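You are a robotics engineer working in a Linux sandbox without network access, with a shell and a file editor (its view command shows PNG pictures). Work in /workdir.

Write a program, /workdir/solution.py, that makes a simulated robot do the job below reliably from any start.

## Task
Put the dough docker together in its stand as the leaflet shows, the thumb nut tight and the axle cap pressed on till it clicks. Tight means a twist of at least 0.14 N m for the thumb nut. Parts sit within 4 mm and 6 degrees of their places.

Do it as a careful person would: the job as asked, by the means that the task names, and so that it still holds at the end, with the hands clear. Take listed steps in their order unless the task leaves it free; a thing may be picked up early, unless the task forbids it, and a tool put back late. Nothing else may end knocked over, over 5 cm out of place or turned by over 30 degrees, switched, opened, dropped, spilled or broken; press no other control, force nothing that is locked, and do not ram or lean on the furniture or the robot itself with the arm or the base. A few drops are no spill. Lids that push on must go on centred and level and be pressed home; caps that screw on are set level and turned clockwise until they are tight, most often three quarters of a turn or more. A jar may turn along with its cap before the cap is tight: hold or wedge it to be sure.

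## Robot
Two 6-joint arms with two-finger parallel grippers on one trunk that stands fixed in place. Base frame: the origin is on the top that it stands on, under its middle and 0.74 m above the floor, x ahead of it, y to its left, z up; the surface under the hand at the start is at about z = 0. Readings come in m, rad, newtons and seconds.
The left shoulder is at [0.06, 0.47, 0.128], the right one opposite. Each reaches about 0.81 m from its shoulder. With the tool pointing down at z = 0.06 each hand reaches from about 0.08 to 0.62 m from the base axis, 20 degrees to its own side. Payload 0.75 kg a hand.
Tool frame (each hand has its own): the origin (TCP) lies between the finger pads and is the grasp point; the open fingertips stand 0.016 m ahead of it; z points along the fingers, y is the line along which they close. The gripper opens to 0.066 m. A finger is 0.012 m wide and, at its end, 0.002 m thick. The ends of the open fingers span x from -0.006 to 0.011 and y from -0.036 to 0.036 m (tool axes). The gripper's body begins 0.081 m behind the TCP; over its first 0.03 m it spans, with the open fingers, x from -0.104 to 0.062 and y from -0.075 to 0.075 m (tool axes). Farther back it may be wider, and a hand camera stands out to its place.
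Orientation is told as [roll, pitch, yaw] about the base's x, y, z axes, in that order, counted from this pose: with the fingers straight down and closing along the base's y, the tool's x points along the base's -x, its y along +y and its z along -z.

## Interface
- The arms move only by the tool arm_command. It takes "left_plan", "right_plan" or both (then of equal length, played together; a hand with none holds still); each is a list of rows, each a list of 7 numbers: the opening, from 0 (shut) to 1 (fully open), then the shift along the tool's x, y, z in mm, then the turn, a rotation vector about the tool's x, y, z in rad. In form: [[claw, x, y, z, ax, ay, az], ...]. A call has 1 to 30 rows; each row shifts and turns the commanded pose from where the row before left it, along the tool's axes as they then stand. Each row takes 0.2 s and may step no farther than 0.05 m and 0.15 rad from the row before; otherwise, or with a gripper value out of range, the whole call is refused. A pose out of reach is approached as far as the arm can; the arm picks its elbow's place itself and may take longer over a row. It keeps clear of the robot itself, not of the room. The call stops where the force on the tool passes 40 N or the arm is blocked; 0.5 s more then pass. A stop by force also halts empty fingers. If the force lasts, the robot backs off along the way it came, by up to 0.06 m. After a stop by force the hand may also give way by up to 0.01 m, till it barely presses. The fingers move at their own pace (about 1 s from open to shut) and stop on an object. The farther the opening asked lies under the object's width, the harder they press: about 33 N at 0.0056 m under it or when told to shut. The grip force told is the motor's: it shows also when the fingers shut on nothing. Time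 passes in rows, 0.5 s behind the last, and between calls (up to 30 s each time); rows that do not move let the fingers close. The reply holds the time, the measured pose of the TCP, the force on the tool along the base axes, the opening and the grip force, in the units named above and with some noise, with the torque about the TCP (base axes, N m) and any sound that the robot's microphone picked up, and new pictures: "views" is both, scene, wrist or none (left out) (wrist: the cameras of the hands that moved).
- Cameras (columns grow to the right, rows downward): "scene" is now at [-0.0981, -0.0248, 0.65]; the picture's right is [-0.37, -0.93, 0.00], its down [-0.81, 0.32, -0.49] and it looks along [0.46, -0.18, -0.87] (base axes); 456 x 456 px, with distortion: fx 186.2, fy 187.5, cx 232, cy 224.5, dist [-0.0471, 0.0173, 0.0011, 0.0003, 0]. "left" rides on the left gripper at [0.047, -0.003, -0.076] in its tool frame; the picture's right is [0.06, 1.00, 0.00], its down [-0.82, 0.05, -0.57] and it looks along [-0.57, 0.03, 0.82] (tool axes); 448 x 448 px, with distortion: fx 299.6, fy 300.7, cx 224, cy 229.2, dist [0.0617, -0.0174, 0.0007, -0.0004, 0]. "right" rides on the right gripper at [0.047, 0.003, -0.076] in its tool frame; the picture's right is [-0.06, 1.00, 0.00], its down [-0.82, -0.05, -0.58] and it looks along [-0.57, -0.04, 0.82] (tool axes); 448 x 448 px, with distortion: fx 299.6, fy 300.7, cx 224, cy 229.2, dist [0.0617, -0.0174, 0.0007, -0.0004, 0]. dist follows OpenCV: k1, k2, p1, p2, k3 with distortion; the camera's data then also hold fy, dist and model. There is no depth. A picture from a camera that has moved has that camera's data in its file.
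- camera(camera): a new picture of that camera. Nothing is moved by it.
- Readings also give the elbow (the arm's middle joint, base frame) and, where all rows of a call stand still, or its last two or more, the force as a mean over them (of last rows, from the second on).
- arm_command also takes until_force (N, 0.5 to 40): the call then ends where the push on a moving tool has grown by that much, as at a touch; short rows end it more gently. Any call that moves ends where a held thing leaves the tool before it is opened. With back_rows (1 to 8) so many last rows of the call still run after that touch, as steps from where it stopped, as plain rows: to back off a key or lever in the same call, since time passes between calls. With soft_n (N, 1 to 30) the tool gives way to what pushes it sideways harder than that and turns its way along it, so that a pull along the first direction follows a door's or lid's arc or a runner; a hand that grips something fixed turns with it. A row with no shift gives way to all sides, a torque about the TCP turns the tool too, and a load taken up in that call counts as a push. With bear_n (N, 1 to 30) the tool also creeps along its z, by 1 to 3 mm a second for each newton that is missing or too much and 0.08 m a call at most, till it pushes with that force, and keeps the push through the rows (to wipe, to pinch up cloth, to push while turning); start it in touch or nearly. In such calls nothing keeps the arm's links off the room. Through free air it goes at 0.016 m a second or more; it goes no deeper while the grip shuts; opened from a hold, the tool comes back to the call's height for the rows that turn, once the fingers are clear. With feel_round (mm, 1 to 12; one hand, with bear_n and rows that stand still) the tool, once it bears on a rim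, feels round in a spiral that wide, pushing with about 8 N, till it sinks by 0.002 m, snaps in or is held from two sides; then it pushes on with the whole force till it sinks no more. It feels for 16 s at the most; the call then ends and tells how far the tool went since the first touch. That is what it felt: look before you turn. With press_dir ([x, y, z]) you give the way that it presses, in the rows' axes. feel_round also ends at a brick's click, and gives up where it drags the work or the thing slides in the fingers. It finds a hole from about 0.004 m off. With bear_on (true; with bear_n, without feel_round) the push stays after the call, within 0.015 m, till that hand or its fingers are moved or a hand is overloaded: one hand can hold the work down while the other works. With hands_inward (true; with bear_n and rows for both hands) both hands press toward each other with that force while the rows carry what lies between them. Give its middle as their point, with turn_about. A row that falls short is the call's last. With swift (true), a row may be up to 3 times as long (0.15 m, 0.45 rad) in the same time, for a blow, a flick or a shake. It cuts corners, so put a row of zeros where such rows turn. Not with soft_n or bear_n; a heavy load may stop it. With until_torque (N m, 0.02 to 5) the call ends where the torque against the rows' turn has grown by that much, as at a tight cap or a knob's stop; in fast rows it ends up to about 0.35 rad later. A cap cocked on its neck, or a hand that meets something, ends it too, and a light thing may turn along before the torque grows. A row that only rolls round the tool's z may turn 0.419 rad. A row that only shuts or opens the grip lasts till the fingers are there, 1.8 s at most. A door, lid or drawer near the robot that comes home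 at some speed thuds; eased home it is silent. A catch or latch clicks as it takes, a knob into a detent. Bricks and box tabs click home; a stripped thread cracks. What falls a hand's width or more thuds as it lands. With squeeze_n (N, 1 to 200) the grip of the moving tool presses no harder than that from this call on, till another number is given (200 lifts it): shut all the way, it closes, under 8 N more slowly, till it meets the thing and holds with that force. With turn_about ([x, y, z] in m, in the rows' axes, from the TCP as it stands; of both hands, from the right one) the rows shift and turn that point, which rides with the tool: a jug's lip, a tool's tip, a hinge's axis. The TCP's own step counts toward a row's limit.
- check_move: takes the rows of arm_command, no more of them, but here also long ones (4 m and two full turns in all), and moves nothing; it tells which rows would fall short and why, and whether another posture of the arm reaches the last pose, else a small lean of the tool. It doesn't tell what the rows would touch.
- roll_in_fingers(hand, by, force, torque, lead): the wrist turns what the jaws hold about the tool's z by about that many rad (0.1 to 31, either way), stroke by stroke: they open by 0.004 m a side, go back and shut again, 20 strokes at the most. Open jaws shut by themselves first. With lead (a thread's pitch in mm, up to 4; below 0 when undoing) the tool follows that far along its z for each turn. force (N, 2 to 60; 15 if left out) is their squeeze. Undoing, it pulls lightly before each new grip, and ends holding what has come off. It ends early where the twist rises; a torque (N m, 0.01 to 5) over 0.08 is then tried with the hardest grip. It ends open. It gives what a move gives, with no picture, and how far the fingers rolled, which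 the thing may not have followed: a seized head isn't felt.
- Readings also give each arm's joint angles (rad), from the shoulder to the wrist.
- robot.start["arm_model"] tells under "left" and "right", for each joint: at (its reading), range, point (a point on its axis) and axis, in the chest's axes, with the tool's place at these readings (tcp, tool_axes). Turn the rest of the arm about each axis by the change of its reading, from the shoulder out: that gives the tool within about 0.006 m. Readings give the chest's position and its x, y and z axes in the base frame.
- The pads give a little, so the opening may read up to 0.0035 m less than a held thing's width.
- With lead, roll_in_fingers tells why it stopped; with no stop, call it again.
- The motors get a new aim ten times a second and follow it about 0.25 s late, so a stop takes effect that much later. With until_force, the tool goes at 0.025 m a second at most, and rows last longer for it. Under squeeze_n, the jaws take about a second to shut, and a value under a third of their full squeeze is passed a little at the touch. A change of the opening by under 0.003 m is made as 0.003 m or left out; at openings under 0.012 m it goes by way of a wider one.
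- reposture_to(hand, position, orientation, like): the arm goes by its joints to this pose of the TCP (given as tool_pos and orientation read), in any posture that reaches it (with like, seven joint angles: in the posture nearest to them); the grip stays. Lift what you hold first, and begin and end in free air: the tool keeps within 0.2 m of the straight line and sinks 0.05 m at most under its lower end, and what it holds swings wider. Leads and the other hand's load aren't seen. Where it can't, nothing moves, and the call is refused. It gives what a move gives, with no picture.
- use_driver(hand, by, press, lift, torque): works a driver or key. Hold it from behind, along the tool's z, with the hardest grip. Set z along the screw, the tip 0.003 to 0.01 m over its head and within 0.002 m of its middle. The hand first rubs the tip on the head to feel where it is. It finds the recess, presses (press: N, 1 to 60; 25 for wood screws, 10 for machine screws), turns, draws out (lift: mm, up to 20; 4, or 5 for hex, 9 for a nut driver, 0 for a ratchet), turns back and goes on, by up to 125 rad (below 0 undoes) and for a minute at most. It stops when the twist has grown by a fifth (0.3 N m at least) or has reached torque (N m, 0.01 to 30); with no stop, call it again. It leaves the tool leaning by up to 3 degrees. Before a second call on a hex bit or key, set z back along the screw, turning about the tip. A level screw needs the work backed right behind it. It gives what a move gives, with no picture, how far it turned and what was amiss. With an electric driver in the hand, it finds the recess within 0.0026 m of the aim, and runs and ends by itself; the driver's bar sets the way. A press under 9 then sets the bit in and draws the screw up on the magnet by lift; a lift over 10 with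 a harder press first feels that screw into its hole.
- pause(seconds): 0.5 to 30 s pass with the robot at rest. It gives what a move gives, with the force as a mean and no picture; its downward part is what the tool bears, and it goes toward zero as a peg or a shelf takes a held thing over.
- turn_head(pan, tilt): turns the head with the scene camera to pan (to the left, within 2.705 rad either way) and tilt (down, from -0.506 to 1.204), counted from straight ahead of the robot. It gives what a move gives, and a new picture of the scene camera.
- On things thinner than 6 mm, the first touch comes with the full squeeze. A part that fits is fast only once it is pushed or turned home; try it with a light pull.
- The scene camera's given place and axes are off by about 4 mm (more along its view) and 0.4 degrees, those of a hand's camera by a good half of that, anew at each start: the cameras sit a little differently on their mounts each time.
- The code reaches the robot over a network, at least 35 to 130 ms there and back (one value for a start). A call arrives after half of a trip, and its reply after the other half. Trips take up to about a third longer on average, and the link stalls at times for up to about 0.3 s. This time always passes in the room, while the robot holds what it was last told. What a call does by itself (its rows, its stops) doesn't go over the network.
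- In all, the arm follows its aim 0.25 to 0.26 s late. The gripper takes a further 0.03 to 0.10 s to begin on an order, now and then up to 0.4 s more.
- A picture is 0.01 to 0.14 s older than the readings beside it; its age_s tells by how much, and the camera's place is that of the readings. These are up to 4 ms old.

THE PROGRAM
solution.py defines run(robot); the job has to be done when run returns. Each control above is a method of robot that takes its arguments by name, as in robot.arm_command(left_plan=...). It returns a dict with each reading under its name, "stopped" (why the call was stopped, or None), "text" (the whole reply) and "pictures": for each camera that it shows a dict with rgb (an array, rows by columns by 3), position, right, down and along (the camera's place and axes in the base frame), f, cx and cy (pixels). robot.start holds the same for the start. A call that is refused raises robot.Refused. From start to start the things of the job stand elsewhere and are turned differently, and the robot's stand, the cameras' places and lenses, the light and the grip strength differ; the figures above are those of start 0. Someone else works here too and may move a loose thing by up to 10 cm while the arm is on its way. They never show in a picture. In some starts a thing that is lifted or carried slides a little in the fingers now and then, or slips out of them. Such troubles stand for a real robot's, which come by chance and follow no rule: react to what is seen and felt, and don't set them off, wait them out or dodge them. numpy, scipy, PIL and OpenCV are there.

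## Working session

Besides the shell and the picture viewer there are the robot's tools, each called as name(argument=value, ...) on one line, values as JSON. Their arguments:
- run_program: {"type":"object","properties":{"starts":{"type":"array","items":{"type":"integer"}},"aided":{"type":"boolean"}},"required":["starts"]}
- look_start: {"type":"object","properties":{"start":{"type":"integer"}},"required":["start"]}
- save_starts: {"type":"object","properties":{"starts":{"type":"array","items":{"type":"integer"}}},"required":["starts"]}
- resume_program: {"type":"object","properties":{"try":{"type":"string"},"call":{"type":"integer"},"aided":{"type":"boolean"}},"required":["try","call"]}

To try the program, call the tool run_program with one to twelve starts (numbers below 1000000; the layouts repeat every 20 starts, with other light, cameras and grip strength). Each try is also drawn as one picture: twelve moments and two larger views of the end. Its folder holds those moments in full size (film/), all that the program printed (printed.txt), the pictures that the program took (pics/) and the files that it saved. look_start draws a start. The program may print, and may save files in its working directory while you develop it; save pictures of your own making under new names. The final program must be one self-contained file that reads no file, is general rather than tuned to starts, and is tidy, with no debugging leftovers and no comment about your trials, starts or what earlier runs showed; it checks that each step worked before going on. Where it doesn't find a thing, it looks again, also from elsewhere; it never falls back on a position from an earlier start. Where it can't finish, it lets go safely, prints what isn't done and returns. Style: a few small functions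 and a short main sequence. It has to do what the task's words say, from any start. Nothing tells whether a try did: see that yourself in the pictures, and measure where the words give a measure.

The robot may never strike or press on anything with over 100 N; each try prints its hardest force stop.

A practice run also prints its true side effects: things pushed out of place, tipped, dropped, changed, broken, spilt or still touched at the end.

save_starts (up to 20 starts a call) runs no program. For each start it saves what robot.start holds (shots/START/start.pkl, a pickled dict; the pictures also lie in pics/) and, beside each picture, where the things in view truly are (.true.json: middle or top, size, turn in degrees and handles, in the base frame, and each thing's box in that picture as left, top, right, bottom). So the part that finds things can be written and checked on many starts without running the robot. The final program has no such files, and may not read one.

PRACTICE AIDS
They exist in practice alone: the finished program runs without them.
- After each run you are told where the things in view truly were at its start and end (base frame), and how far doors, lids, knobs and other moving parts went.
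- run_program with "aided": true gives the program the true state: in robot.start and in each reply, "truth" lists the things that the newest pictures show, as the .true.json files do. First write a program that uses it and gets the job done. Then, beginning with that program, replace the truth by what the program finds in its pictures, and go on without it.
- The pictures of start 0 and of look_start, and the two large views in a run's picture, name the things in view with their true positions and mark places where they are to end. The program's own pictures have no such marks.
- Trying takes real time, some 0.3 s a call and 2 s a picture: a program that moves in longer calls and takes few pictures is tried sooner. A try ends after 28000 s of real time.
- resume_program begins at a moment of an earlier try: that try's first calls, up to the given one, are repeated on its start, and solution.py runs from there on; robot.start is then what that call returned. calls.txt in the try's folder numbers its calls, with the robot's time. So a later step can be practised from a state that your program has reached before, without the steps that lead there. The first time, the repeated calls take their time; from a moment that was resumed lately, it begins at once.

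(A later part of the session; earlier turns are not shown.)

```bash
cd /workdir && cat src/d_parts.py src/e_calib.py src/f_room.py
```

```text
# ---------------------------------------------------------------- the parts and how to find them

HOLE = 0.0046
RADIUS = {'disc': 0.0179, 'spacer': 0.0107, 'wheel': 0.019, 'nut': 0.0148, 'cap': 0.0088}
HEIGHT = {'disc': 0.010, 'spacer': 0.010, 'wheel': 0.012, 'nut': 0.014, 'cap': 0.017}
PIN_REACH, PEG_SEAT = 0.0285, 0.020


def ramp(value, low, high):
    return np.clip((value - low) / (high - low), 0, 1)


def likeness(kind, colours):
    """How much these colours look like a kind of thing, from 0 to 1."""
    r, g, b = np.moveaxis(colours, -1, 0)
    total = r + g + b + 15
    red, yellow, blue = (r - g) / total, (g - b) / total, (b - r) / total
    if kind == 'board':
        return ramp(blue, 0.08, 0.16)
    if kind == 'disc':
        return ramp(red, 0.07, 0.14) * ramp(yellow, 0.05, 0.11)
    if kind == 'nut':
        return ramp(red, 0.2, 0.14) * ramp(yellow, 0.06, 0.12)
    if kind == 'cap':
        return ramp(red, 0.15, 0.28) * ramp(yellow, 0.12, 0.07)
    return ramp(np.abs(blue), 0.18, 0.1) * (ramp(total, 350, 250) if kind == 'spacer' else ramp(total, 250, 480))


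def from_above(view, height, middle, reach, step=0.002):
    """The points of a level square, their colours in a picture and which of them it shows."""
    points = grid(reach, step) + [*middle[:2], height]
    points = points.reshape(-1, round(len(points) ** 0.5), 3)
    return points, view.colour(points), view.shows(points)


def spots(view, kind, height, middle, reach):
    """Places where a patch of this kind's colour and size stands out, the clearest first."""
    points, colours, shown = from_above(view, height, middle, reach + 0.04)
    like, distance = likeness(kind, colours) * shown, norm(grid(0.04, 0.002)).reshape(41, 41)
    outer = (PIN_REACH if kind == 'wheel' else RADIUS[kind]) + 0.003

    def mean(low, high):
        kernel = np.float32((distance >= low) & (distance <= high))
        part = cv2.filter2D(np.float32(shown), -1, kernel / kernel.sum())
        return cv2.filter2D(like, -1, kernel / kernel.sum()) / np.maximum(part, 0.6)

    score = mean(0 if kind == 'cap' else HOLE + 0.001, RADIUS[kind]) - mean(outer, outer + 0.007)
    peaks = (score > 0.35) & (score == cv2.dilate(score, np.ones((13, 13)))) & shown
    peaks &= np.abs(points - middle)[..., :2].max(-1) < reach
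    return points[peaks][np.argsort(-score[peaks])]


def ring(kind):
    """The shape of a ring, with the origin in the middle of its top."""
    tint = ANY if kind == 'spacer' else -X
    return lambda eye: np.vstack([rim(RADIUS[kind], 0, 40, tint), rim(HOLE, 0, 20, [0.8, 0.4, 0])])


def close_ring(kind):
    """The shape of a ring from near by: its rim, the bevel of its hole and what bounds the view through it."""
    outer = rim(RADIUS[kind] + 0.0001, 0, 40) if kind == 'disc' else rim(RADIUS[kind] - 0.0004, 0, 36, DARKER)

    def shape(eye):
        bore = rim(HOLE, -0.0006, 24)
        bore[bore[:, :2] @ eye[:2] < HOLE ** 2, 2] = 0.0006 - HEIGHT[kind]
        return np.vstack([outer, rim(0.0052, 0, 20, -DARKER), bore])
    return shape


def close_nut(eye):
    """The shape of the nut from near by, with the bevels of its rim and its hole."""
    def facing(radius, height, count, half, away=0):
        return rim(radius, height, count, ANY, heading(eye) + away + np.array([-half, half]))

    through = 0.8 * np.arccos(min(1.4 * norm(eye[:2]) / abs(eye[2]), 0.9))
    return np.vstack([rim(0.0149, -0.0006, 40), facing(0.0141, 0, 16, 1.2), facing(0.0051, 0, 12, 1.85, np.pi),
                      facing(0.0043, -0.0006, 8, through), facing(0.0043, -0.0127, 8, through, np.pi)])


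def solid(kind):
    """The shape of a part that lies in any way."""
    radius, height = RADIUS[kind], HEIGHT[kind]
    profile = ((0.0048, 0), (radius, -0.0036), (radius, 0.0005 - height)) if kind == 'cap' else ((radius, 0), (radius, -height))
    points = np.vstack([rim(r, z, 36)[:, :3] for r, z in profile])

    def shape(eye):
        slope = unit(eye + height / 2 * Z)[2]
        if kind == 'cap':
            return np.vstack([silhouette(points, eye, 40, -REDDER)] + [rim(0.0044, -height, 16, DARKER)] * int(slope < -0.25))
        face = [rim(HOLE, -height * (slope < 0), 16), rim(radius, -height * (slope < 0), 24)]
        return np.vstack([silhouette(points, eye, 40, ANY)] + face * int(abs(slope) > 0.25))
    return shape


def centre_of(kind, pose):
    return pose @ (-HEIGHT[kind] / 2 * Z)


def coloured(views, kind, pose):
    """How much the place of a part has its colour in the best of some pictures, from 0 to 1."""
    points = rim(0.003, -0.008, 16) if kind == 'cap' else rim((RADIUS[kind] + HOLE + 0.002) / 2, 0, 16)
    points = pose @ points[:, :3]
    return max(np.sum(likeness(kind, view.colour(points)) * view.shows(points)) / max(view.shows(points).sum(), 10) for view in views)


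def with_pins(views, pose):
    """The pose of a wheel, turned so that its x lies along a pin."""
    angles, total = (np.arange(120) + 0.5) * np.pi / 60, 0
    points = pose @ np.array([rim(radius, -0.005, 120)[:, :3] for radius in (0.022, 0.0235, 0.025)])
    for view in views:
        white, shown = view.colour(points)[..., 0], view.shows(points)
        total += np.sum((white - white.mean()) * shown * np.exp(10j * angles)) / norm(view.camera.p - pose.p) ** 4
    return pose.nudged([0, 0, 0, 0, 0, np.angle(total) / 10])


def patch_centre(views, kind, near):
    """The point near a place at which the patches of a kind's colour in some pictures meet."""
    size = RADIUS[kind]
    points = np.vstack([grid(0.03, 0.002) + [*near[:2], z] for z in np.arange(0.006, 0.05, 0.003)])
    score = -3 * norm(points - near)
    for view in views:
        across = swing(Z, unit(near - view.camera.p))
        for radius, weight in ((0.6 * size, 1), (1.9 * size, -0.7)):
            circle = rim(radius, 0, 12)[:, :3] @ across.T
            pixels = view.project(points)[:, None] + view.project(near + circle) - view.project(near[None])
            score = score + weight * likeness(kind, view.sample(view.image, pixels)).mean(1)
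    weights = np.exp(8 * (score - score.max()))
    return weights @ points / weights.sum()


def part_in(views, kind, near):
    """The pose of a part that lies near a place, and the share of its outline that is seen (none if the colour is wrong)."""
    centre, shape, to_top = patch_centre(views, kind, near), solid(kind), Pose(HEIGHT[kind] / 2 * Z)
    slants = [(0, 0)] + [(yaw, tilt) for tilt in (0.55, 1.1, 1.57, 2.1, 2.6)[:5 if kind == 'cap' else 3]
                         for yaw in np.arange(8) * np.pi / 4] + [(0, np.pi)] * (kind == 'cap')
    fits = []
    for _ in range(2):
        guesses = [Pose(centre, turn(yaw * Z) @ turn(tilt * Y)) @ to_top for yaw, tilt in slants] + [Pose(centre)]
        fits += [fit(views, shape, guess, [0.003] * 3 + [0.2, 0.2, 0], (7, 4, 3, 2, 1.5)) for guess in guesses]
        pose, share, count = max(fits, key=lambda result: result[2] + 60 * result[1])
        centre = centre_of(kind, pose)
    if pose.R[2, 2] < 0 and kind != 'cap':
        pose = pose.nudged([0, 0, -HEIGHT[kind], np.pi, 0, 0])
    level = fit(views, shape, Pose(centre_of(kind, pose)) @ to_top, [0.002] * 3 + [0] * 3)
    pose, share, count = level if pose.R[2, 2] > 0.96 and level[1] > share - 0.12 else (pose, share, count)
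    return with_pins(views, pose) if kind == 'wheel' else pose, min(share, count / (40 * len(views))) * (coloured(views, kind, pose) > 0.5)


def rings_in(view, kind, height, middle, reach, most=8):
    """The tops of the level rings of a kind that a picture shows."""
    found = []
    for spot in spots(view, kind, height, middle, reach)[:most]:
        pose = search([view], ring(kind), Pose(spot), grid(0.009, 0.0008))
        pose, share, count = fit([view], ring(kind), pose, [0.005] * 3 + [0] * 3, (3, 2, 1.5))
        if share > 0.6 and count > 30 and all(norm(pose.p - other) > 0.015 for other in found):
            found.append(pose.p)
    return found


# The frame's own z is its axle, from the middle of the bottom bar; the handle points along its -y.
BAR, HANDLE_HEIGHT, HANDLE_START, HANDLE_END, HANDLE_RADIUS = 0.048, 0.078, 0.068, 0.186, 0.012
HANDLE_MIDDLE = np.array([0, -(HANDLE_START + HANDLE_END) / 2, HANDLE_HEIGHT])
WIRE, COLLAR_TOP, TIP = 0.004, 0.018, 0.168
# The stand's origin lies in the middle of its plate's top; its post stands toward its -y.
PLATE, PLATE_TOP = np.array([0.0355, 0.1175, 0]), 0.024
SEAT = Pose([0, 0.075, WIRE])
REDDER = np.array([0.7, -0.35, -0.35])


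def stack_top(kinds):
    return COLLAR_TOP + sum(HEIGHT[kind] for kind in kinds)


def on_handle(distance):
    return np.array([0, -distance, HANDLE_HEIGHT])


def handle(eye):
    rows = [rod(on_handle(HANDLE_START + 0.01), on_handle(HANDLE_END - 0.01), HANDLE_RADIUS - 0.0002, eye, 16, -REDDER)]
    for distance, way, radius in ((HANDLE_START, Y, 0.0085), (HANDLE_END, -Y, 0.009)):
        end = Pose(on_handle(distance), swing(Z, way))
        seen_from = end.inverse() @ eye
        outer = heading(seen_from) + np.pi * (seen_from[2] > 0)
        arc = rim(radius, 0, 8, -REDDER, (outer - 1.1, outer + 1.1))
        rows.append(outline(end @ arc[:, :3], arc[:, 3:6] @ end.R.T * np.sign(seen_from[2]), -REDDER))
    return np.vstack(rows)


def frame_shape(eye, tint=(-0.7, 0, 0.7)):
    wires = ((0.025 * Z, (TIP - 0.005) * Z, 20), (-0.01 * Y, (0.006 - BAR) * Y, 6),
             (0.006 * Z - BAR * Y, on_handle(BAR) - 0.006 * Z, 10))
    return np.vstack([handle(eye)] + [rod(a, b, WIRE - 0.0003, eye, count, tint) for a, b, count in wires])


def upright_frame(eye):
    return frame_shape(eye, ANY)


def tip_shape(eye):
    """The end of the axle: a flat with a bevel round it."""
    away = heading(-eye)
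    return np.vstack([rim(0.0032, 0, 24), rim(WIRE, -0.0008, 10, ANY, (away - 1.4, away + 1.4)), rod(-0.003 * Z, -0.02 * Z, WIRE, eye, 6)])


def on_top(kind):
    """The shape of the uppermost part on the axle."""
    return solid(kind) if kind == 'cap' else lambda eye: rim(RADIUS[kind] - 0.0002, 0, 40)


def tip_in(views, seat, tops, bare=True):
    """The tip of a seated frame's axle, and how clear it is.

    A bare tip is a plain flat with an edge all round. The kinds and heights of parts that may be uppermost help to find it.
    """
    leans = (np.arange(-44, 45)[:, None, None] * X + np.arange(-13, 14)[:, None] * Y).reshape(-1, 3) @ seat.R.T * 0.00045
    rims = [on_edges(views, on_top(kind), seat @ Pose(height * Z), leans * height / TIP) for kind, height in tops]
    rims, guess = np.max(rims + [np.zeros(len(leans))], 0), seat @ (TIP * Z)
    if not bare:
        return guess + leans[np.argmax(rims)], rims.max()
    shifts = np.vstack([leans + z * Z for z in np.linspace(-0.003, 0.003, 7)])
    score, inside = 0, np.vstack([rim(0.0008, 0, 4), rim(0.0019, 0, 8)])[:, :3]
    for view in views:
        rows = tip_shape(view.camera.p - guess)
        points, moves = guess + rows[:, :3], (view.project(guess + shifts) - view.project(guess))[:, None]
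        power = view.contrast(view.project(points) + moves, view.normals(points, rows[:, 3:6]), rows[:, 6:])
        slope = np.hypot(*(norm(view.sample(image, view.project(guess + inside) + moves)) for image in (view.across, view.down)))
        score = score + (np.tanh(power / 14).mean(1) - np.tanh(slope / 14).mean(1)) / len(views)
    support = np.tile(cv2.dilate(rims.reshape(89, 27), np.ones((9, 9))).ravel(), 7)
    best = np.argmax(score + 0.6 * support)
    tip_in.last = score[best], support[best], np.median(rims), np.max((score + 0.6 * support)[norm((shifts - shifts[best])[:, :2]) > 0.003])  # dbg
    pose = fit(views, tip_shape, Pose(guess + shifts[best]), [0.0005, 0.0005, 0.0007, 0, 0, 0], (1.5, 1, 1))[0]
    return pose.p, score[best] + 0.6 * (support[best] - np.median(rims))


def stand_shape(eye):
    corners = PLATE * [[1, -1, 0], [1, 1, 0], [-1, 1, 0], [-1, -1, 0]]
    rows = [edge(0.95 * a + 0.05 * b, 0.05 * a + 0.95 * b, 16, -X) for a, b in zip(corners, corners[1:])]
    for side in (1, -1):
        x, y = 0.0104 * side, 0.0508 + 0.0347 * side
        wall, stop = 0.0138 * ((eye[0] - x) * side < 0), 0.0074 * ((eye[1] - y) * side < 0)
        rows.append(edge([x, 0.0508 - 0.029 * side, wall], [x, 0.0508 + 0.029 * side, wall], 10, -DARKER))
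        rows.append(edge([0.004 * side, y, stop], [-0.004 * side, y, stop], 6, -DARKER))
    post = np.array([[x, y, 0] for x in (0.0186, -0.0186) for y in (-0.1025, -0.0895)])
    angles = wrap(np.array([heading(corner - eye) for corner in post]) - heading(post.mean(0) - eye))
    rows += [edge(corner + 0.01 * Z, corner + 0.085 * Z, 12) for corner in post[[np.argmin(angles), np.argmax(angles)]]]
    return np.vstack(rows)


def oblong_in(view, kind, height, middle, reach, size):
    """A level pose, its y along the length, for the patch of a kind's colour that is nearest a size."""
    points, colours, shown = from_above(view, height, middle, reach)
    mask = cv2.morphologyEx(np.uint8(likeness(kind, colours) * shown > 0.5), cv2.MORPH_OPEN, np.ones((5, 5)))
    count, labels = cv2.connectedComponents(mask)
    boxes = [cv2.minAreaRect(np.float32(points[labels == i][:, :2])) for i in range(1, count)]
    boxes = [box for box in boxes if np.all(np.abs(np.sort(box[1]) - size) < 0.012 + 0.1 * np.array(size))]
    if not boxes:
        return None
    centre, sides, angle = min(boxes, key=lambda box: norm(np.sort(box[1]) - size))
    return Pose([*centre, height], turn(np.radians(angle + 90 * (sides[0] > sides[1])) * Z))


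def best_fit(views, shape, guesses, doubt, reach=0.008):
    """The guess that fits best once it is refined, and the share of its outline that is seen."""
    fits = [fit(views, shape, search(views, shape, guess, grid(reach, 0.002)), doubt, (6, 4, 3, 2, 1.5)) for guess in guesses]
    pose, share, count = max(fits, key=lambda result: result[1] * min(result[2], 60), default=(None, 0, 0))
    return pose, share * (count > 40)


def stand_in(views, board):
    guesses = [oblong_in(view, 'wheel', PLATE_TOP, board.p, 0.32, (0.072, 0.22)) for view in views]
    guesses = [guess.nudged([0, 0, 0, 0, 0, way]) for guess in guesses if guess for way in (0, np.pi)]
    pose, share = best_fit(views, stand_shape, guesses[:6], [0.004, 0.004, 0.0005, 0, 0, 0.04], 0.016)
    return pose if share > 0.55 else None


def frame_in(views, board):
    """The frame as it lies on the board, flat or propped up on something."""
    middle = Pose(-HANDLE_MIDDLE)
    guesses = [oblong_in(view, 'cap', BOARD_TOP + HANDLE_RADIUS, board.p, 0.32, (0.024, 0.118)) for view in views]
    guesses = [guess.nudged([0, 0, 0, 0, 0, way]).nudged([0, 0, 0, 0, face, 0]) @ middle
               for guess in guesses if guess for way in (0, np.pi) for face in (np.pi / 2, -np.pi / 2)]
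    pose, share = best_fit(views, frame_shape, guesses[:8], [0.0002, 0.004, 0.004, 0.04, 0.002, 0.002])
    if share < 0.6 and guesses:
        fits = [refit(views, upright_frame, guess, [0.006, 0.005, 0.005, 0.05, 0.2, 0.08], (9, 6, 4, 3, 2, 1.5)) for guess in guesses[:4]]
        pose, share, _ = max(fits + [(pose, share + 0.15, 0)], key=lambda result: result[1])
        share -= 0.15
    return pose if share > 0.45 else None


# ---------------------------------------------------------------- calibration

ERROR_SIZE = np.r_[0.015, 0.01, 0.01, 0.05, 0.05, 0.05, 0.006, 0.004, 0.002, [0.001] * 3, [0.004] * 3]


def find_camera(arm, view):
    """Finds how the camera sits on the gripper, from the outline of the open fingers."""
    def fingers(eye):
        rows = []
        for side in (1, -1):
            corners = finger_corners(view.gap, side)[::-side]
            rows += [edge(0.9 * a + 0.1 * b, 0.1 * a + 0.9 * b, 12 if norm(a - b) < 0.02 else 32, -DARKER)
                     for a, b in zip(corners, corners[1:])]
        return np.vstack(rows)

    bare = View(view.picture)
    bare.camera = arm.mount
    shifts = np.vstack([grid(0.008, 0.0007) + z * Z for z in np.arange(-0.006, 0.007, 0.002)])
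    pose, share, _ = fit([bare], fingers, search([bare], fingers, Pose(), shifts), [0.003] * 3 + [0.004] * 3, (5, 3, 2, 1.5))
    if share > 0.6:
        arm.mount = pose.inverse() @ arm.mount
    return share > 0.6


class Survey:
    """The rings on their pegs serve as marks from which the errors of both arms are worked out."""

    def __init__(self, arms):
        self.arms, self.kinds, self.marks, self.sights = arms, [], np.zeros((0, 3)), []

    def match(self, kind, place, within):
        gaps = np.where(np.array(self.kinds, str) == kind, norm((self.marks - place)[:, :2]), 1)
        return int(np.argmin(gaps)) if np.any(gaps < within) else None

    def add(self, view, board):
        seen = []
        for kind in ('wheel', 'disc', 'spacer'):
            top, eye = PEG_SEAT + HEIGHT[kind], view.camera.p
            for place in rings_in(view, kind, top, board.p, 0.34):
                place = eye + (place - eye) * (top - eye[2]) / (place[2] - eye[2])
                if norm(place - eye) < 0.42 and on_board(board, place, 0.02):
                    seen.append((kind, place))
        shifts = [0 * Z] + [mark - place for _, place in seen for mark in self.marks if norm(mark - place) < 0.045]
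        shift = max(shifts, key=lambda s: sum(self.match(k, p + s, 0.015) is not None for k, p in seen) - 20 * norm(s))
        marks = []
        for kind, place in seen:
            if self.match(kind, place + shift, 0.025) is None:
                self.kinds.append(kind)
                self.marks = np.vstack([self.marks, place + shift])
            marks.append(self.match(kind, place + shift, 0.025))
        if seen:
            self.sights.append((view, marks, view.project(np.array([place for _, place in seen]))))
            self.adjust()

    def adjust(self, rounds=5):
        tops, cameras = PEG_SEAT + np.array([HEIGHT[kind] for kind in self.kinds]), {}

        def camera(view, error):
            key = id(view), error.tobytes()
            if key not in cameras:
                cameras[key] = view.arm.pose(view.q, error * ERROR_SIZE) @ view.arm.mount
            return cameras[key]

        def misfit(x):
            errors, marks = dict(zip(self.arms, x[:30].reshape(2, 15))), x[30:].reshape(-1, 3) / 100
            off = [view.project(marks[which], camera(view, errors[view.arm])) - pixels for view, which, pixels in self.sights]
            off = np.r_[np.concatenate(off).ravel() / 0.3, (marks[:, 2] - tops) / 0.0003]
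            return np.r_[x[:30], off / (1 + (off / 3) ** 2) ** 0.25]

        start = np.concatenate([arm.error / ERROR_SIZE for arm in self.arms] + [self.marks.ravel() * 100])
        result = least_squares(misfit, start, max_nfev=rounds)
        self.marks, self.spread = result.x[30:].reshape(-1, 3) / 100, 0.3 * np.median(np.abs(result.fun[30:]))
        for arm, error in zip(self.arms, result.x[:30].reshape(2, 15)):
            arm.error = error * ERROR_SIZE


BOARD_SIZE = np.array([0.32, 0.62])


def on_board(board, place, margin=0.0):
    return np.all(np.abs(board.inverse() @ place)[..., :2] < BOARD_SIZE / 2 + margin, -1)


def board_shape(eye):
    corners = np.c_[BOARD_SIZE / 2 * [[1, -1], [1, 1], [-1, 1], [-1, -1], [1, -1]], np.zeros(5)]
    rows = [edge(0.97 * a + 0.03 * b, 0.03 * a + 0.97 * b, 30, (0.7, 0, -0.7)) for a, b in zip(corners, corners[1:])]
    return np.vstack([side - BOARD_TOP * np.eye(9)[2] * (np.cross(side[0, 3:6], Z) @ (eye - side[0, :3]) > 0) for side in rows])


def board_in(view):
    """The blue board in a picture of the scene camera, its x pointing away from the robot."""
    points, colours, _ = from_above(view, BOARD_TOP, 0.3 * X, 0.6, 0.003)
    count, labels, stats, _ = cv2.connectedComponentsWithStats(np.uint8(likeness('board', colours) * (colours[..., 2] > 60) > 0.8))
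    if count < 2:
        return None
    patch = points[labels == 1 + np.argmax(stats[1:, cv2.CC_STAT_AREA])]
    middle, size, angle = cv2.minAreaRect(np.float32(patch[:, :2]))
    if np.abs(np.sort(size) - BOARD_SIZE).max() > 0.04:
        return None
    return Pose([*middle, BOARD_TOP], turn(wrap(np.radians(angle + 90 * (size[0] > size[1])), np.pi) * Z))



# The leaflet leans back from its foot, which lies along its y through its origin.
LEAFLET_HALF, LEAFLET_RISE = 0.21 * Y, np.array([0.142, 0, 0.265])


def leaflet_shape(eye):
    corners = [LEAFLET_HALF, -LEAFLET_HALF, LEAFLET_RISE - LEAFLET_HALF, LEAFLET_RISE + LEAFLET_HALF, LEAFLET_HALF]
    return np.vstack([edge(a, b, 24, DARKER) for a, b in zip(corners, corners[1:])])


def leaflet_in(view, board):
    """The leaflet, which stands somewhere behind the board, in a picture of the scene camera."""
    seen = fit([view], board_shape, board, [0.004] * 3 + [0.005, 0.005, 0.02])[0]
    guesses = [seen.nudged([BOARD_SIZE[0] / 2 + 0.05, 0, -0.0055, 0, 0, yaw]) for yaw in np.linspace(-0.06, 0.06, 5)]
    guesses = [search([view], leaflet_shape, guess, grid(1, 0.02, 0.05 * X, 0.2 * Y)) for guess in guesses]
    return board @ seen.inverse() @ best_fit([view], leaflet_shape, guesses, [0.004, 0.004, 0.001, 0.002, 0.002, 0.02], 0.002)[0]

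# ---------------------------------------------------------------- keeping clear

BODY = np.array([[[-0.04, -0.075, -0.135], [0.062, 0.075, -0.081]], [[-0.104, -0.035, -0.14], [0, 0.035, -0.081]]])
FINGER_BOXES = np.array([[[-0.005, 0, 0.005], [0.011, 0.005, 0.017]], [[-0.013, 0, -0.015], [0.014, 0.015, 0.005]],
                         [[-0.025, 0, -0.045], [0.02, 0.026, -0.015]], [[-0.035, 0, -0.081], [0.025, 0.04, -0.045]]])
LOAD = np.array([[[-0.025, -0.03, -0.005], [0.03, 0.03, 0.025]]])


def balls(points, radius):
    points = np.atleast_2d(points)
    return np.c_[points, np.full(len(points), radius)]


def clearance(arm, q, things, gap=FULL_GAP, load=False):
    """The least room between an arm and a set of balls, or between its gripper's body and the board."""
    tool, places = arm.pose(q), arm.links(q)[1]
    finger = FINGER_BOXES + gap / 2 * Y
    boxes = np.vstack([BODY, finger, np.sort(finger * [1, -1, 1], axis=1)] + [LOAD] * load)
    local = (tool.inverse() @ things[:, :3])[:, None]
    room = [(norm(local - np.clip(local, boxes[:, 0], boxes[:, 1])).min(1) - things[:, 3]).min()]
    for a, b in ((places[2], places[3]), (places[3], tool @ (-0.14 * Z))):
        along = np.clip((things[:, :3] - a) @ (b - a) / norm(b - a) ** 2, 0, 1)
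        room.append((norm(things[:, :3] - a - along[:, None] * (b - a)) - things[:, 3]).min() - 0.035)
    room.append(tool.p[2] + np.min((boxes if load else BODY) * tool.R[2], axis=1).sum(1).min() - BOARD_TOP)
    return min(room)


def arm_balls(arm):
    tool, places = arm.pose(), arm.links(arm.q)[1]
    return np.vstack([balls(between(places[2], places[3], 10), 0.04), balls(between(places[3], tool @ (-0.05 * Z), 6), 0.04),
                      balls(tool @ np.array([[-0.07, 0, -0.11], [0.02, 0.04, -0.11], [0.02, -0.04, -0.11]]), 0.045),
                      balls(tool @ between(-arm.gap / 2 * Y, arm.gap / 2 * Y, 3), 0.02)])


def trunk_balls(arms):
    """The head's pole and the feet of the arms."""
    feet = [balls(between(arm.shoulder * [1, 1, 0], arm.shoulder + 0.03 * Z, 6), 0.06) for arm in arms]
    return np.vstack(feet + [balls(between(0 * Z, 0.04 * Z, 3), 0.048), balls(between(0.08 * Z, [-0.08, 0, 0.6], 25), 0.034)])


def in_the_way(things, place, eye):
    """Whether any of some balls stands between a place and an eye."""
    sight, offsets = unit(eye - place), things[:, :3] - place
    return np.any((offsets @ sight > 0.03) & (norm(np.cross(offsets, sight)) < things[:, 3] + 0.008))


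def behind_leaflet(leaflet, place):
    x, y, _ = leaflet.inverse() @ place
    return x > 0.004 and abs(y) < LEAFLET_HALF[1] + 0.2 * x


def leaflet_balls(leaflet):
    lines = [(share * LEAFLET_RISE, min(0.07 * share, 0.012)) for share in np.linspace(0, 1, 22) ** 1.3]
    return np.vstack([balls(leaflet @ between(line - LEAFLET_HALF, line + LEAFLET_HALF, 28 if size > 0.01 else 56), size)
                      for line, size in lines])


def stand_balls(stand):
    post = [between([x, -0.096, 0], [x, -0.096, 0.086], 10) for x in (-0.012, 0, 0.012)]
    plate = [between([x, -0.11, -0.008], [x, 0.11, -0.008], 18) for x in np.linspace(-0.028, 0.028, 5)]
    return balls(stand @ np.vstack(post + plate + [between([0, 0.02, 0.006], [0, 0.08, 0.006], 6)]), 0.009)


def frame_balls(frame):
    corners = [TIP * Z, 0 * Z, -BAR * Y, on_handle(BAR), on_handle(HANDLE_START)]
    wire = np.vstack([between(a, b, 14) for a, b in zip(corners, corners[1:])])
    return np.vstack([balls(frame @ wire, WIRE), balls(frame @ between(on_handle(HANDLE_START + 0.01), on_handle(HANDLE_END - 0.01), 10), HANDLE_RADIUS)])


def part_balls(kind, pose):
    size, height = PIN_REACH if kind == 'wheel' else RADIUS[kind], HEIGHT[kind] / 2
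    return balls(pose @ np.vstack([rim(size - height, -height, 10)[:, :3], -height * Z]), height)
```

```bash
cd /workdir && cat src/g_job.py src/h_frame.py
```

```text
# ---------------------------------------------------------------- the work place

ORDER = ['disc'] + ['wheel', 'spacer'] * 4 + ['wheel', 'disc', 'nut', 'cap']
SPARE_PEG = 0.0675 * X  # from a disc's peg
# Survey views: the point looked at on the board (y toward the arm's side), the hand's height, lean, spin and sway.
SURVEY = [(-0.04, 0.22, 0.21, 0.2, 0.0, 0.0), (-0.04, 0.22, 0.17, 0.0, 1.3, 0.25), (-0.04, 0.22, 0.16, 0.45, 2.6, -0.2),
          (-0.04, 0.22, 0.19, -0.1, -1.3, -0.2), (-0.04, 0.22, 0.16, 0.5, -2.6, 0.2), (0.03, 0.22, 0.16, -0.2, 0.3, 0.0),
          (-0.06, 0.1, 0.22, 0.4, -2.7, 0.0), (-0.05, -0.08, 0.21, 0.3, 0.0, 0.0), (0.04, 0.0, 0.19, 0.25, 1.0, 0.0),
          (-0.07, 0.0, 0.2, 0.4, 2.7, 0.0)]
# Lean, spin and sway of the hand for looking at one point from several sides.
SIDES = [(0.3, 0.0, -0.4), (0.3, 0.0, 0.4), (0.0, 0.0, 0.0), (0.5, 0.0, 0.0), (0.3, 2.6, 0.0), (-0.2, 0.0, 0.35),
         (-0.2, 0.0, -0.35), (0.6, -2.6, 0.3), (0.6, 0.0, 0.5), (-0.4, 0.0, 0.0)]


class Bench:
    """The two arms and what is known of the things in front of them."""

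    def __init__(self, robot):
        self.robot = robot
        self.arms = self.left, self.right = Arm(robot, 'left'), Arm(robot, 'right')
        self.board = self.leaflet = self.stand = self.frame = None
        self.loose = []  # kind and pose of each part that lies about
        self.pegs, self.snags = [], []  # places of the board's pegs, and where the fingers have met something
        self.stack = []  # the kinds that are on the axle
        self.last_seen = None  # where a part that is missed was last
        self.lifted_from = None  # the tool's pose where it took the frame
        self.clicks = 0  # how many had been heard before the newest part came to the axle
        self.round = 0  # counts the failures, so that each new attempt differs

    def other(self, arm):
        return self.right if arm is self.left else self.left

    def by_reach(self, place):
        return sorted(self.arms, key=lambda arm: bool(arm.load) + norm(place - arm.shoulder))

    def on_axle(self, place):
        local = self.frame.inverse() @ place if self.frame else -Z
        return norm(local[:2]) < 0.02 and COLLAR_TOP < local[2] < TIP + 0.025

    def cap_clicked(self):
        return sum(arm.clicks for arm in self.arms) > self.clicks

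    def forget(self, pose):
        self.loose, self.last_seen = [part for part in self.loose if part[1] is not pose], pose.p

    def stacked(self):
        return [(kind, self.frame @ Pose(stack_top(self.stack[:i + 1]) * Z)) for i, kind in enumerate(self.stack)]

    def screens(self):
        """Balls round the known things that may hide a part or be taken for one."""
        found = [balls(centre_of(kind, pose), RADIUS[kind] + 0.002) for kind, pose in self.loose + self.stacked()]
        found += [trunk_balls(self.arms)] + ([frame_balls(self.frame)] if self.frame else [])
        if self.stand:
            stand = stand_balls(self.stand)
            found.append(stand[stand[:, 2] > PLATE_TOP])
        return np.vstack(found) + [0, 0, 0, 0.002]

    def obstacles(self, arm, without=None):
        found = [trunk_balls(self.arms)] + [balls(peg, 0.004) for peg in self.pegs + self.snags]
        found += [part_balls(kind, pose) for kind, pose in self.loose if pose is not without]
        if self.frame and without is not self.frame:
            found += [frame_balls(self.frame)] + [part_balls(*part) for part in self.stacked()]
        if self.other(arm).load:
            found.append(arm_balls(self.other(arm)))
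        if self.leaflet:
            found.append(leaflet_balls(self.leaflet))
        if self.stand:
            found.append(stand_balls(self.stand))
        return np.vstack(found)

    def routes(self, arm, end):
        """Lists of postures to pass on the way to another: none, then higher ones, then random ones."""
        yield []
        ends = [(arm.pose(q), q) for q in (arm.q, end)]
        for height in (0.1, 0.16, 0.22, 0.27, 0.31):
            stops = [arm.joints(pose + (height - pose.p[2]) * Z, q) for pose, q in ends if pose.p[2] < height]
            stops = [q for q in stops if q is not None]
            yield stops
            for share in (0.25, 0.6) * (height > 0.2):
                yield [q + share * (arm.rest() - q) * [0, 1, 1, 0, 0, 0] for q in stops or (arm.q, end)]
        chance = np.random.default_rng(self.round)
        for _ in range(300):
            yield [np.clip(q + chance.normal(size=6) * 0.3 - 0.2 * np.eye(6)[1], JOINT_LOW, JOINT_HIGH) for q in (arm.q, end)]

    def go(self, arm, end):
        """Takes an arm through free air to a posture, on a way that keeps clear."""
        things = np.vstack([self.obstacles(arm), arm_balls(self.other(arm))])

        def room(q):
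            return clearance(arm, q, things, arm.gap, bool(arm.load))

        ends = [(arm.pose(q).p, room(q) - 0.003) for q in (arm.q, end)]
        for stops in self.routes(arm, end):
            legs = list(zip([arm.q] + stops, stops + [end]))
            if all(room(q) > min(0.022, *(own + 0.2 * max(norm(arm.pose(q).p - place) - 0.02, 0) for place, own in ends))
                   for a, b in legs for q in arm.arc(a, b, 0.5)):
                return arm.follow([q for a, b in legs for q in arm.arc(a, b) + [b]][:-1])
        raise Failed(f'there is no free way for the {arm.name} arm')

    def park(self, arm):
        if norm(arm.q - arm.rest()) > 0.1:
            self.go(arm, arm.rest())

    def travel(self, arm, goal):
        """Takes a hand to a pose; the other makes way unless it holds something."""
        end = arm.joints(goal)
        if end is None:
            raise Failed(f'the {arm.name} arm cannot reach that far')
        if not self.other(arm).load:
            self.park(self.other(arm))
        self.go(arm, end)

    def look_at(self, arm, target, height, lean, spin, sway, screens=np.zeros((0, 4))):
        """A picture of a point, or None if the hand cannot get there or one of some balls would hide the point."""
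        R = arm.downward(target, lean, spin, sway)
        sight, lens = R @ [-0.3, 0, 0.95], R @ arm.mount.p
        goal = Pose(target - lens + sight * (height - target[2] + lens[2]) / sight[2], R)
        q = arm.joints(goal)
        if q is None or in_the_way(screens, target, goal.p + lens) or clearance(arm, q, self.obstacles(arm)) < 0.022:
            return None
        self.travel(arm, goal)
        return arm.look().without(screens)

    def look_round(self, arm, target, height, count=3, first=0, **options):
        """Pictures of a point from several sides."""
        if arm.claw < 1:
            arm.grip(FULL_GAP)
        views, sides = [], np.roll(SIDES, -first, 0)
        for more, side in product((0, 0.06, 0.12), sides):
            view = len(views) < count and self.look_at(arm, target, height + more, *side, **options)
            views += [view] * bool(view)
        return views

    def find_board(self):
        for pan, tilt in ((-0.1, 1.1), (0.3, 0.9), (-0.5, 0.9), (0.0, 0.7)):
            view = View(self.robot.turn_head(pan=pan, tilt=tilt)['pictures']['scene'])
            self.board = board_in(view)
            if self.board:
                self.leaflet = leaflet_in(view, self.board)
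                return
        raise Failed('the board is not to be seen')

    def survey(self):
        """Calibrates the arms and finds the rings, the stand and the frame."""
        for arm in self.arms:
            self.park(arm)
        self.find_board()
        survey, views = Survey(self.arms), []
        for arm in self.arms:
            known = False
            for x, y, height, lean, spin, sway in np.roll(SURVEY, self.round, 0):
                target = self.board @ [x, y * arm.side, 0.02]
                view = self.look_at(arm, target, height + 0.01 * self.round, lean, -spin * arm.side, -sway * arm.side)
                if view and not known:
                    known = find_camera(arm, view)
                    view = View(view.picture, arm)
                if view and known:
                    views.append(view)
                    survey.add(view, self.board)
            if sum(view.arm is arm for view, _, _ in survey.sights) < 6:
                raise Failed(f'the {arm.name} hand does not see the rings')
        survey.adjust(30)
        print('survey %.2f' % survey.spread, len(survey.kinds), len(survey.sights))  # dbg
        if survey.spread > 0.3:
            raise Failed('the pictures do not agree')
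        for view in views:
            view.camera = view.arm.pose(view.q) @ view.arm.mount
        board = best_fit(views, board_shape, [self.board], [0.004, 0.004, 0, 0, 0, 0.02], 0.024)[0]
        self.board, self.leaflet = board, board @ self.board.inverse() @ self.leaflet
        self.loose = [(kind, with_pins(views, Pose(mark)) if kind == 'wheel' else Pose(mark))
                      for i, (kind, mark) in enumerate(zip(survey.kinds, survey.marks))
                      if sum(i in marks for _, marks, _ in survey.sights) > 1]
        self.pegs = [np.r_[(pose.p + self.board.R @ shift)[:2], BOARD_TOP + 0.011]
                     for kind, pose in self.loose for shift in [0 * X] + [SPARE_PEG] * (kind == 'disc')]
        views = [view for view in views if norm((view.camera.p - self.board.p)[:2]) < 0.22]
        self.stand, self.frame = stand_in(views, self.board), frame_in(views, self.board)

    def sweep(self, start, height):
        """Pictures of the board and the table round it, from a place outward, each with the point looked at."""
        targets = [self.board @ [x, y, 0] for x in (-0.2, -0.02, 0.16) for y in np.linspace(-0.36, 0.36, 5)]
        for target in [np.r_[start[:2], BOARD_TOP]] + sorted(targets, key=lambda target: norm(target - start)):
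            for view in self.look_round(self.by_reach(target)[0], target, height, 1, 2 + self.round):
                yield view, target

    def find(self, name, finder, start, middle=0 * Z):
        """The pose of the stand or the frame, looked for anew."""
        for view, _ in self.sweep(start, 0.27):
            rough = finder([view], self.board)
            pose = rough and finder(self.look_round(view.arm, rough @ middle, 0.25, 4, self.round), self.board)
            print(' find', name, rough and desc(rough), pose and desc(pose))  # dbg
            if pose:
                return pose
        raise Failed(f'the {name} is not to be seen')

    def locate(self, kind, near):
        """Looks closely at a place and notes the part that lies there, if any."""
        views = []
        for arm in self.by_reach(near):
            views += self.look_round(arm, near, 0.13, 3 - len(views), self.round, screens=self.screens()) if len(views) < 2 else []
        if len(views) < 2:
            return None
        pose, share = part_in(views, kind, near)
        centre = centre_of(kind, pose)
        print(' locate', kind, (near * 1000).round(), desc(pose), 'share %.2f colour %.2f' % (share, coloured(views, kind, pose)), len(views))  # dbg
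        known = self.on_axle(centre) or any(norm(centre - centre_of(*part)) < 0.008 for part in self.loose)
        if share < 0.45 or known or behind_leaflet(self.leaflet, centre):
            return None
        self.loose.append((kind, pose))
        return pose

    def search(self, kind):
        """Looks for a part that is not yet known."""
        tried = []
        for view, target in self.sweep(self.board @ [0.12, -0.22, 0] if self.last_seen is None else self.last_seen, 0.2):
            view = view.without(self.screens())
            for spot in spots(view, kind, BOARD_TOP + HEIGHT[kind], target, 0.16)[:6]:
                if not behind_leaflet(self.leaflet, spot) and all(norm(spot - other) > 0.012 for other in tried):
                    if part_in([view], kind, spot)[1] > max(0.6 - 0.05 * self.round, 0.4):
                        tried.append(spot)
                        if self.locate(kind, spot):
                            return
        raise Failed(f'a {kind} is not to be seen')

    def find_parts(self):
        for kind in ORDER[len(self.stack):]:
            while sum(other == kind for other, _ in self.loose) < ORDER[len(self.stack):].count(kind):
                self.search(kind)


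# ---------------------------------------------------------------- seating the frame

def frame_grip(bench, arm):
    """The tool's pose on the handle that leaves most room on the whole way into the stand."""
    things, seat, options = bench.obstacles(arm, bench.frame), bench.stand @ SEAT, []
    for face, roll, lean, flip, distance in product((1, -1), (0.0, 0.17), (0.0, 0.15, 0.3, 0.45), (1, -1), (0.09, 0.105)):
        R = turn((roll - np.pi / 2) * face * Y) @ turn(lean * X) @ turn(np.pi * Y) @ turn(flip * np.pi / 2 * Z)
        grip = Pose(on_handle(distance), R) @ Pose([-0.003, 0, -0.008 - 0.014 * roll])
        poses = [frame @ grip for frame in (bench.frame + 0.13 * Z, seat + 0.06 * Z, seat)] + [seat @ grip @ Pose(-0.03 * Z)]
        q = arm.joints(bench.frame @ grip)
        path = None if q is None else arm.chain(q, poses, 0.04)
        room = min(clearance(arm, q, things, 0.036) for q in [q] + path) if path else 0
        if room > 0.002:
            options.append((min(room, 0.027) - 0.01 * roll - 0.003 * lean - 0.05 * distance, grip))
    return max(options, key=lambda option: option[0], default=(0, None))[1]


def take_frame(bench):
    """Takes the frame by its handle and lifts it. Gives the arm that holds it."""
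    for arm in bench.by_reach(bench.frame @ HANDLE_MIDDLE):
        grip = frame_grip(bench, arm)
        if grip:
            break
    else:
        raise Failed('there is no room to take the frame')
    goal = bench.frame @ grip
    arm.grip(0.037)
    bench.travel(arm, goal @ Pose(-0.07 * Z))
    view = arm.look()
    seen, share, _ = fit([view], upright_frame, bench.frame, [0.001, 0.002, 0.002, 0.01, 0.002, 0.002])
    along = seen @ between(on_handle(HANDLE_START + 0.005), on_handle(HANDLE_END - 0.005), 12)
    red = np.sum(likeness('cap', view.colour(along)) * view.shows(along)) / max(view.shows(along).sum(), 4)
    print('grip', arm.name, desc(grip), 'frame', desc(bench.frame), desc(seen), 'share %.2f red %.2f' % (share, red))  # dbg
    if share < 0.35 or red < 0.6 or norm(seen @ grip.p - goal.p) > 0.004:
        raise Failed('the frame is not where it was')
    arm.ease(goal @ Pose(-0.012 * Z), 0 * Z, 0.01 * goal.R[:, 2])
    arm.creep(goal, 0 * Z, arm.way)
    arm.grip(0)
    if abs(arm.gap - 2 * HANDLE_RADIUS + 0.001) > 0.003:
        raise Failed('the fingers have missed the handle')
    arm.load = 'frame', arm.pose().inverse() @ bench.frame
    bench.last_seen, bench.lifted_from, bench.frame = goal.p, arm.pose(), None
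    arm.move(arm.pose() + 0.03 * Z, 0.01)
    arm.move(arm.pose() + min(0.1, 0.16 - arm.pose().p[2]) * Z)
    return arm


def side_views(bench, arm):
    """Pictures of the stand from two or three sides."""
    target = bench.stand @ SEAT @ [0, -0.04, 0.06]
    views = [bench.look_at(arm, target, 0.25, lean, 0, sway) for lean, sway in ((0.45, -0.4), (0.4, 0.0), (0.3, 0.4))]
    views = [view for view in views if view]
    return views if len(views) > 1 else bench.look_round(arm, target, 0.27)


def watch_stand(bench, arm):
    """Measures the stand again, or finds it anew if it has been moved. Gives the pictures."""
    for _ in range(2):
        views = side_views(bench, arm)
        stand, share, _ = fit(views, stand_shape, bench.stand, [0.004, 0.004, 0.0005, 0, 0, 0.04], (6, 4, 3, 2, 1.5))
        print('stand', desc(bench.stand), desc(stand), 'share %.2f' % share, len(views))  # dbg
        bench.stand = stand if share > 0.5 else bench.find('stand', stand_in, bench.stand.p)
        if share > 0.5:
            if bench.other(arm).load:
                bench.park(arm)
            return views
    raise Failed('the stand is not to be seen')


def upright_frame_in(views, guess):
    """The frame near a pose, or None."""
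    pose, share, _ = refit(views, upright_frame, guess, [0.002] * 3 + [0.02] * 3, tries=20)
    print(' frame', desc(guess.inverse() @ pose), 'share %.2f' % share)  # dbg
    if share < 0.6:
        pose, share, _ = refit(views, upright_frame, guess, [0.006] * 3 + [0.1] * 3, (12, 8, 5, 3, 2, 1.5), 60)
        print(' frame', desc(guess.inverse() @ pose), 'share %.2f' % share)  # dbg
    return pose if share > 0.55 else None


def lower_frame(bench, arm):
    """Brings the held frame over the stand, has the other hand look at both, and sets it in."""
    for _ in range(4):
        watch_stand(bench, bench.other(arm))
        seat = bench.stand @ SEAT
        arm.move((seat + 0.06 * Z) @ arm.load[1].inverse())
        arm.move((seat + 0.028 * Z) @ arm.load[1].inverse(), 0.008)
        bench.frame = arm.pose() @ arm.load[1]
        frame = upright_frame_in(watch_stand(bench, bench.other(arm)) + [arm.look()], bench.frame)
        if not frame:
            raise Failed('the frame is not to be seen in the hand')
        seat, held = bench.stand @ SEAT, arm.pose().inverse() @ frame
        arm.load = 'frame', held
        if norm(frame.p - seat.p - 0.028 * Z) < 0.012:
            arm.ease((seat + 0.015 * Z) @ held.inverse(), held.p, -0.008 * Z)
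            arm.creep((seat + 0.001 * Z) @ held.inverse(), held.p, arm.way)
            print('at', desc(seat.inverse() @ arm.pose() @ held))  # dbg
            if norm(arm.pose() @ held.p - seat.p) < 0.006:
                bench.frame = seat
                arm.release()
                return arm.move(arm.pose() @ Pose(-0.03 * Z), 0.01)
        arm.move(arm.pose() + 0.04 * Z, 0.01)
    raise Failed('the frame does not go into the stand')


def is_seated(bench, arm):
    """Looks whether the frame is in the stand, and notes how it is there."""
    views = watch_stand(bench, arm)
    bench.frame = upright_frame_in(views, bench.stand @ SEAT)
    if not bench.frame:
        return False
    off = (bench.stand @ SEAT).inverse() @ bench.frame
    print('seated', desc(off))  # dbg
    return norm(off.p) < 0.004 and abs(off.R[2, 1]) < 0.03 and norm(turn_of(off.R)) < 0.11


def seat_frame(bench):
    bench.stand = bench.stand or bench.find('stand', stand_in, bench.board.p)
    if bench.round and is_seated(bench, bench.left):
        return
    start = bench.board.p if bench.last_seen is None else bench.last_seen
    bench.frame = bench.frame or bench.find('frame', frame_in, start, HANDLE_MIDDLE / 2 + 0.04 * Z)
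    arm = take_frame(bench)
    lower_frame(bench, arm)
    if not is_seated(bench, bench.other(arm)):
        raise Failed('the frame does not sit in the stand')
```

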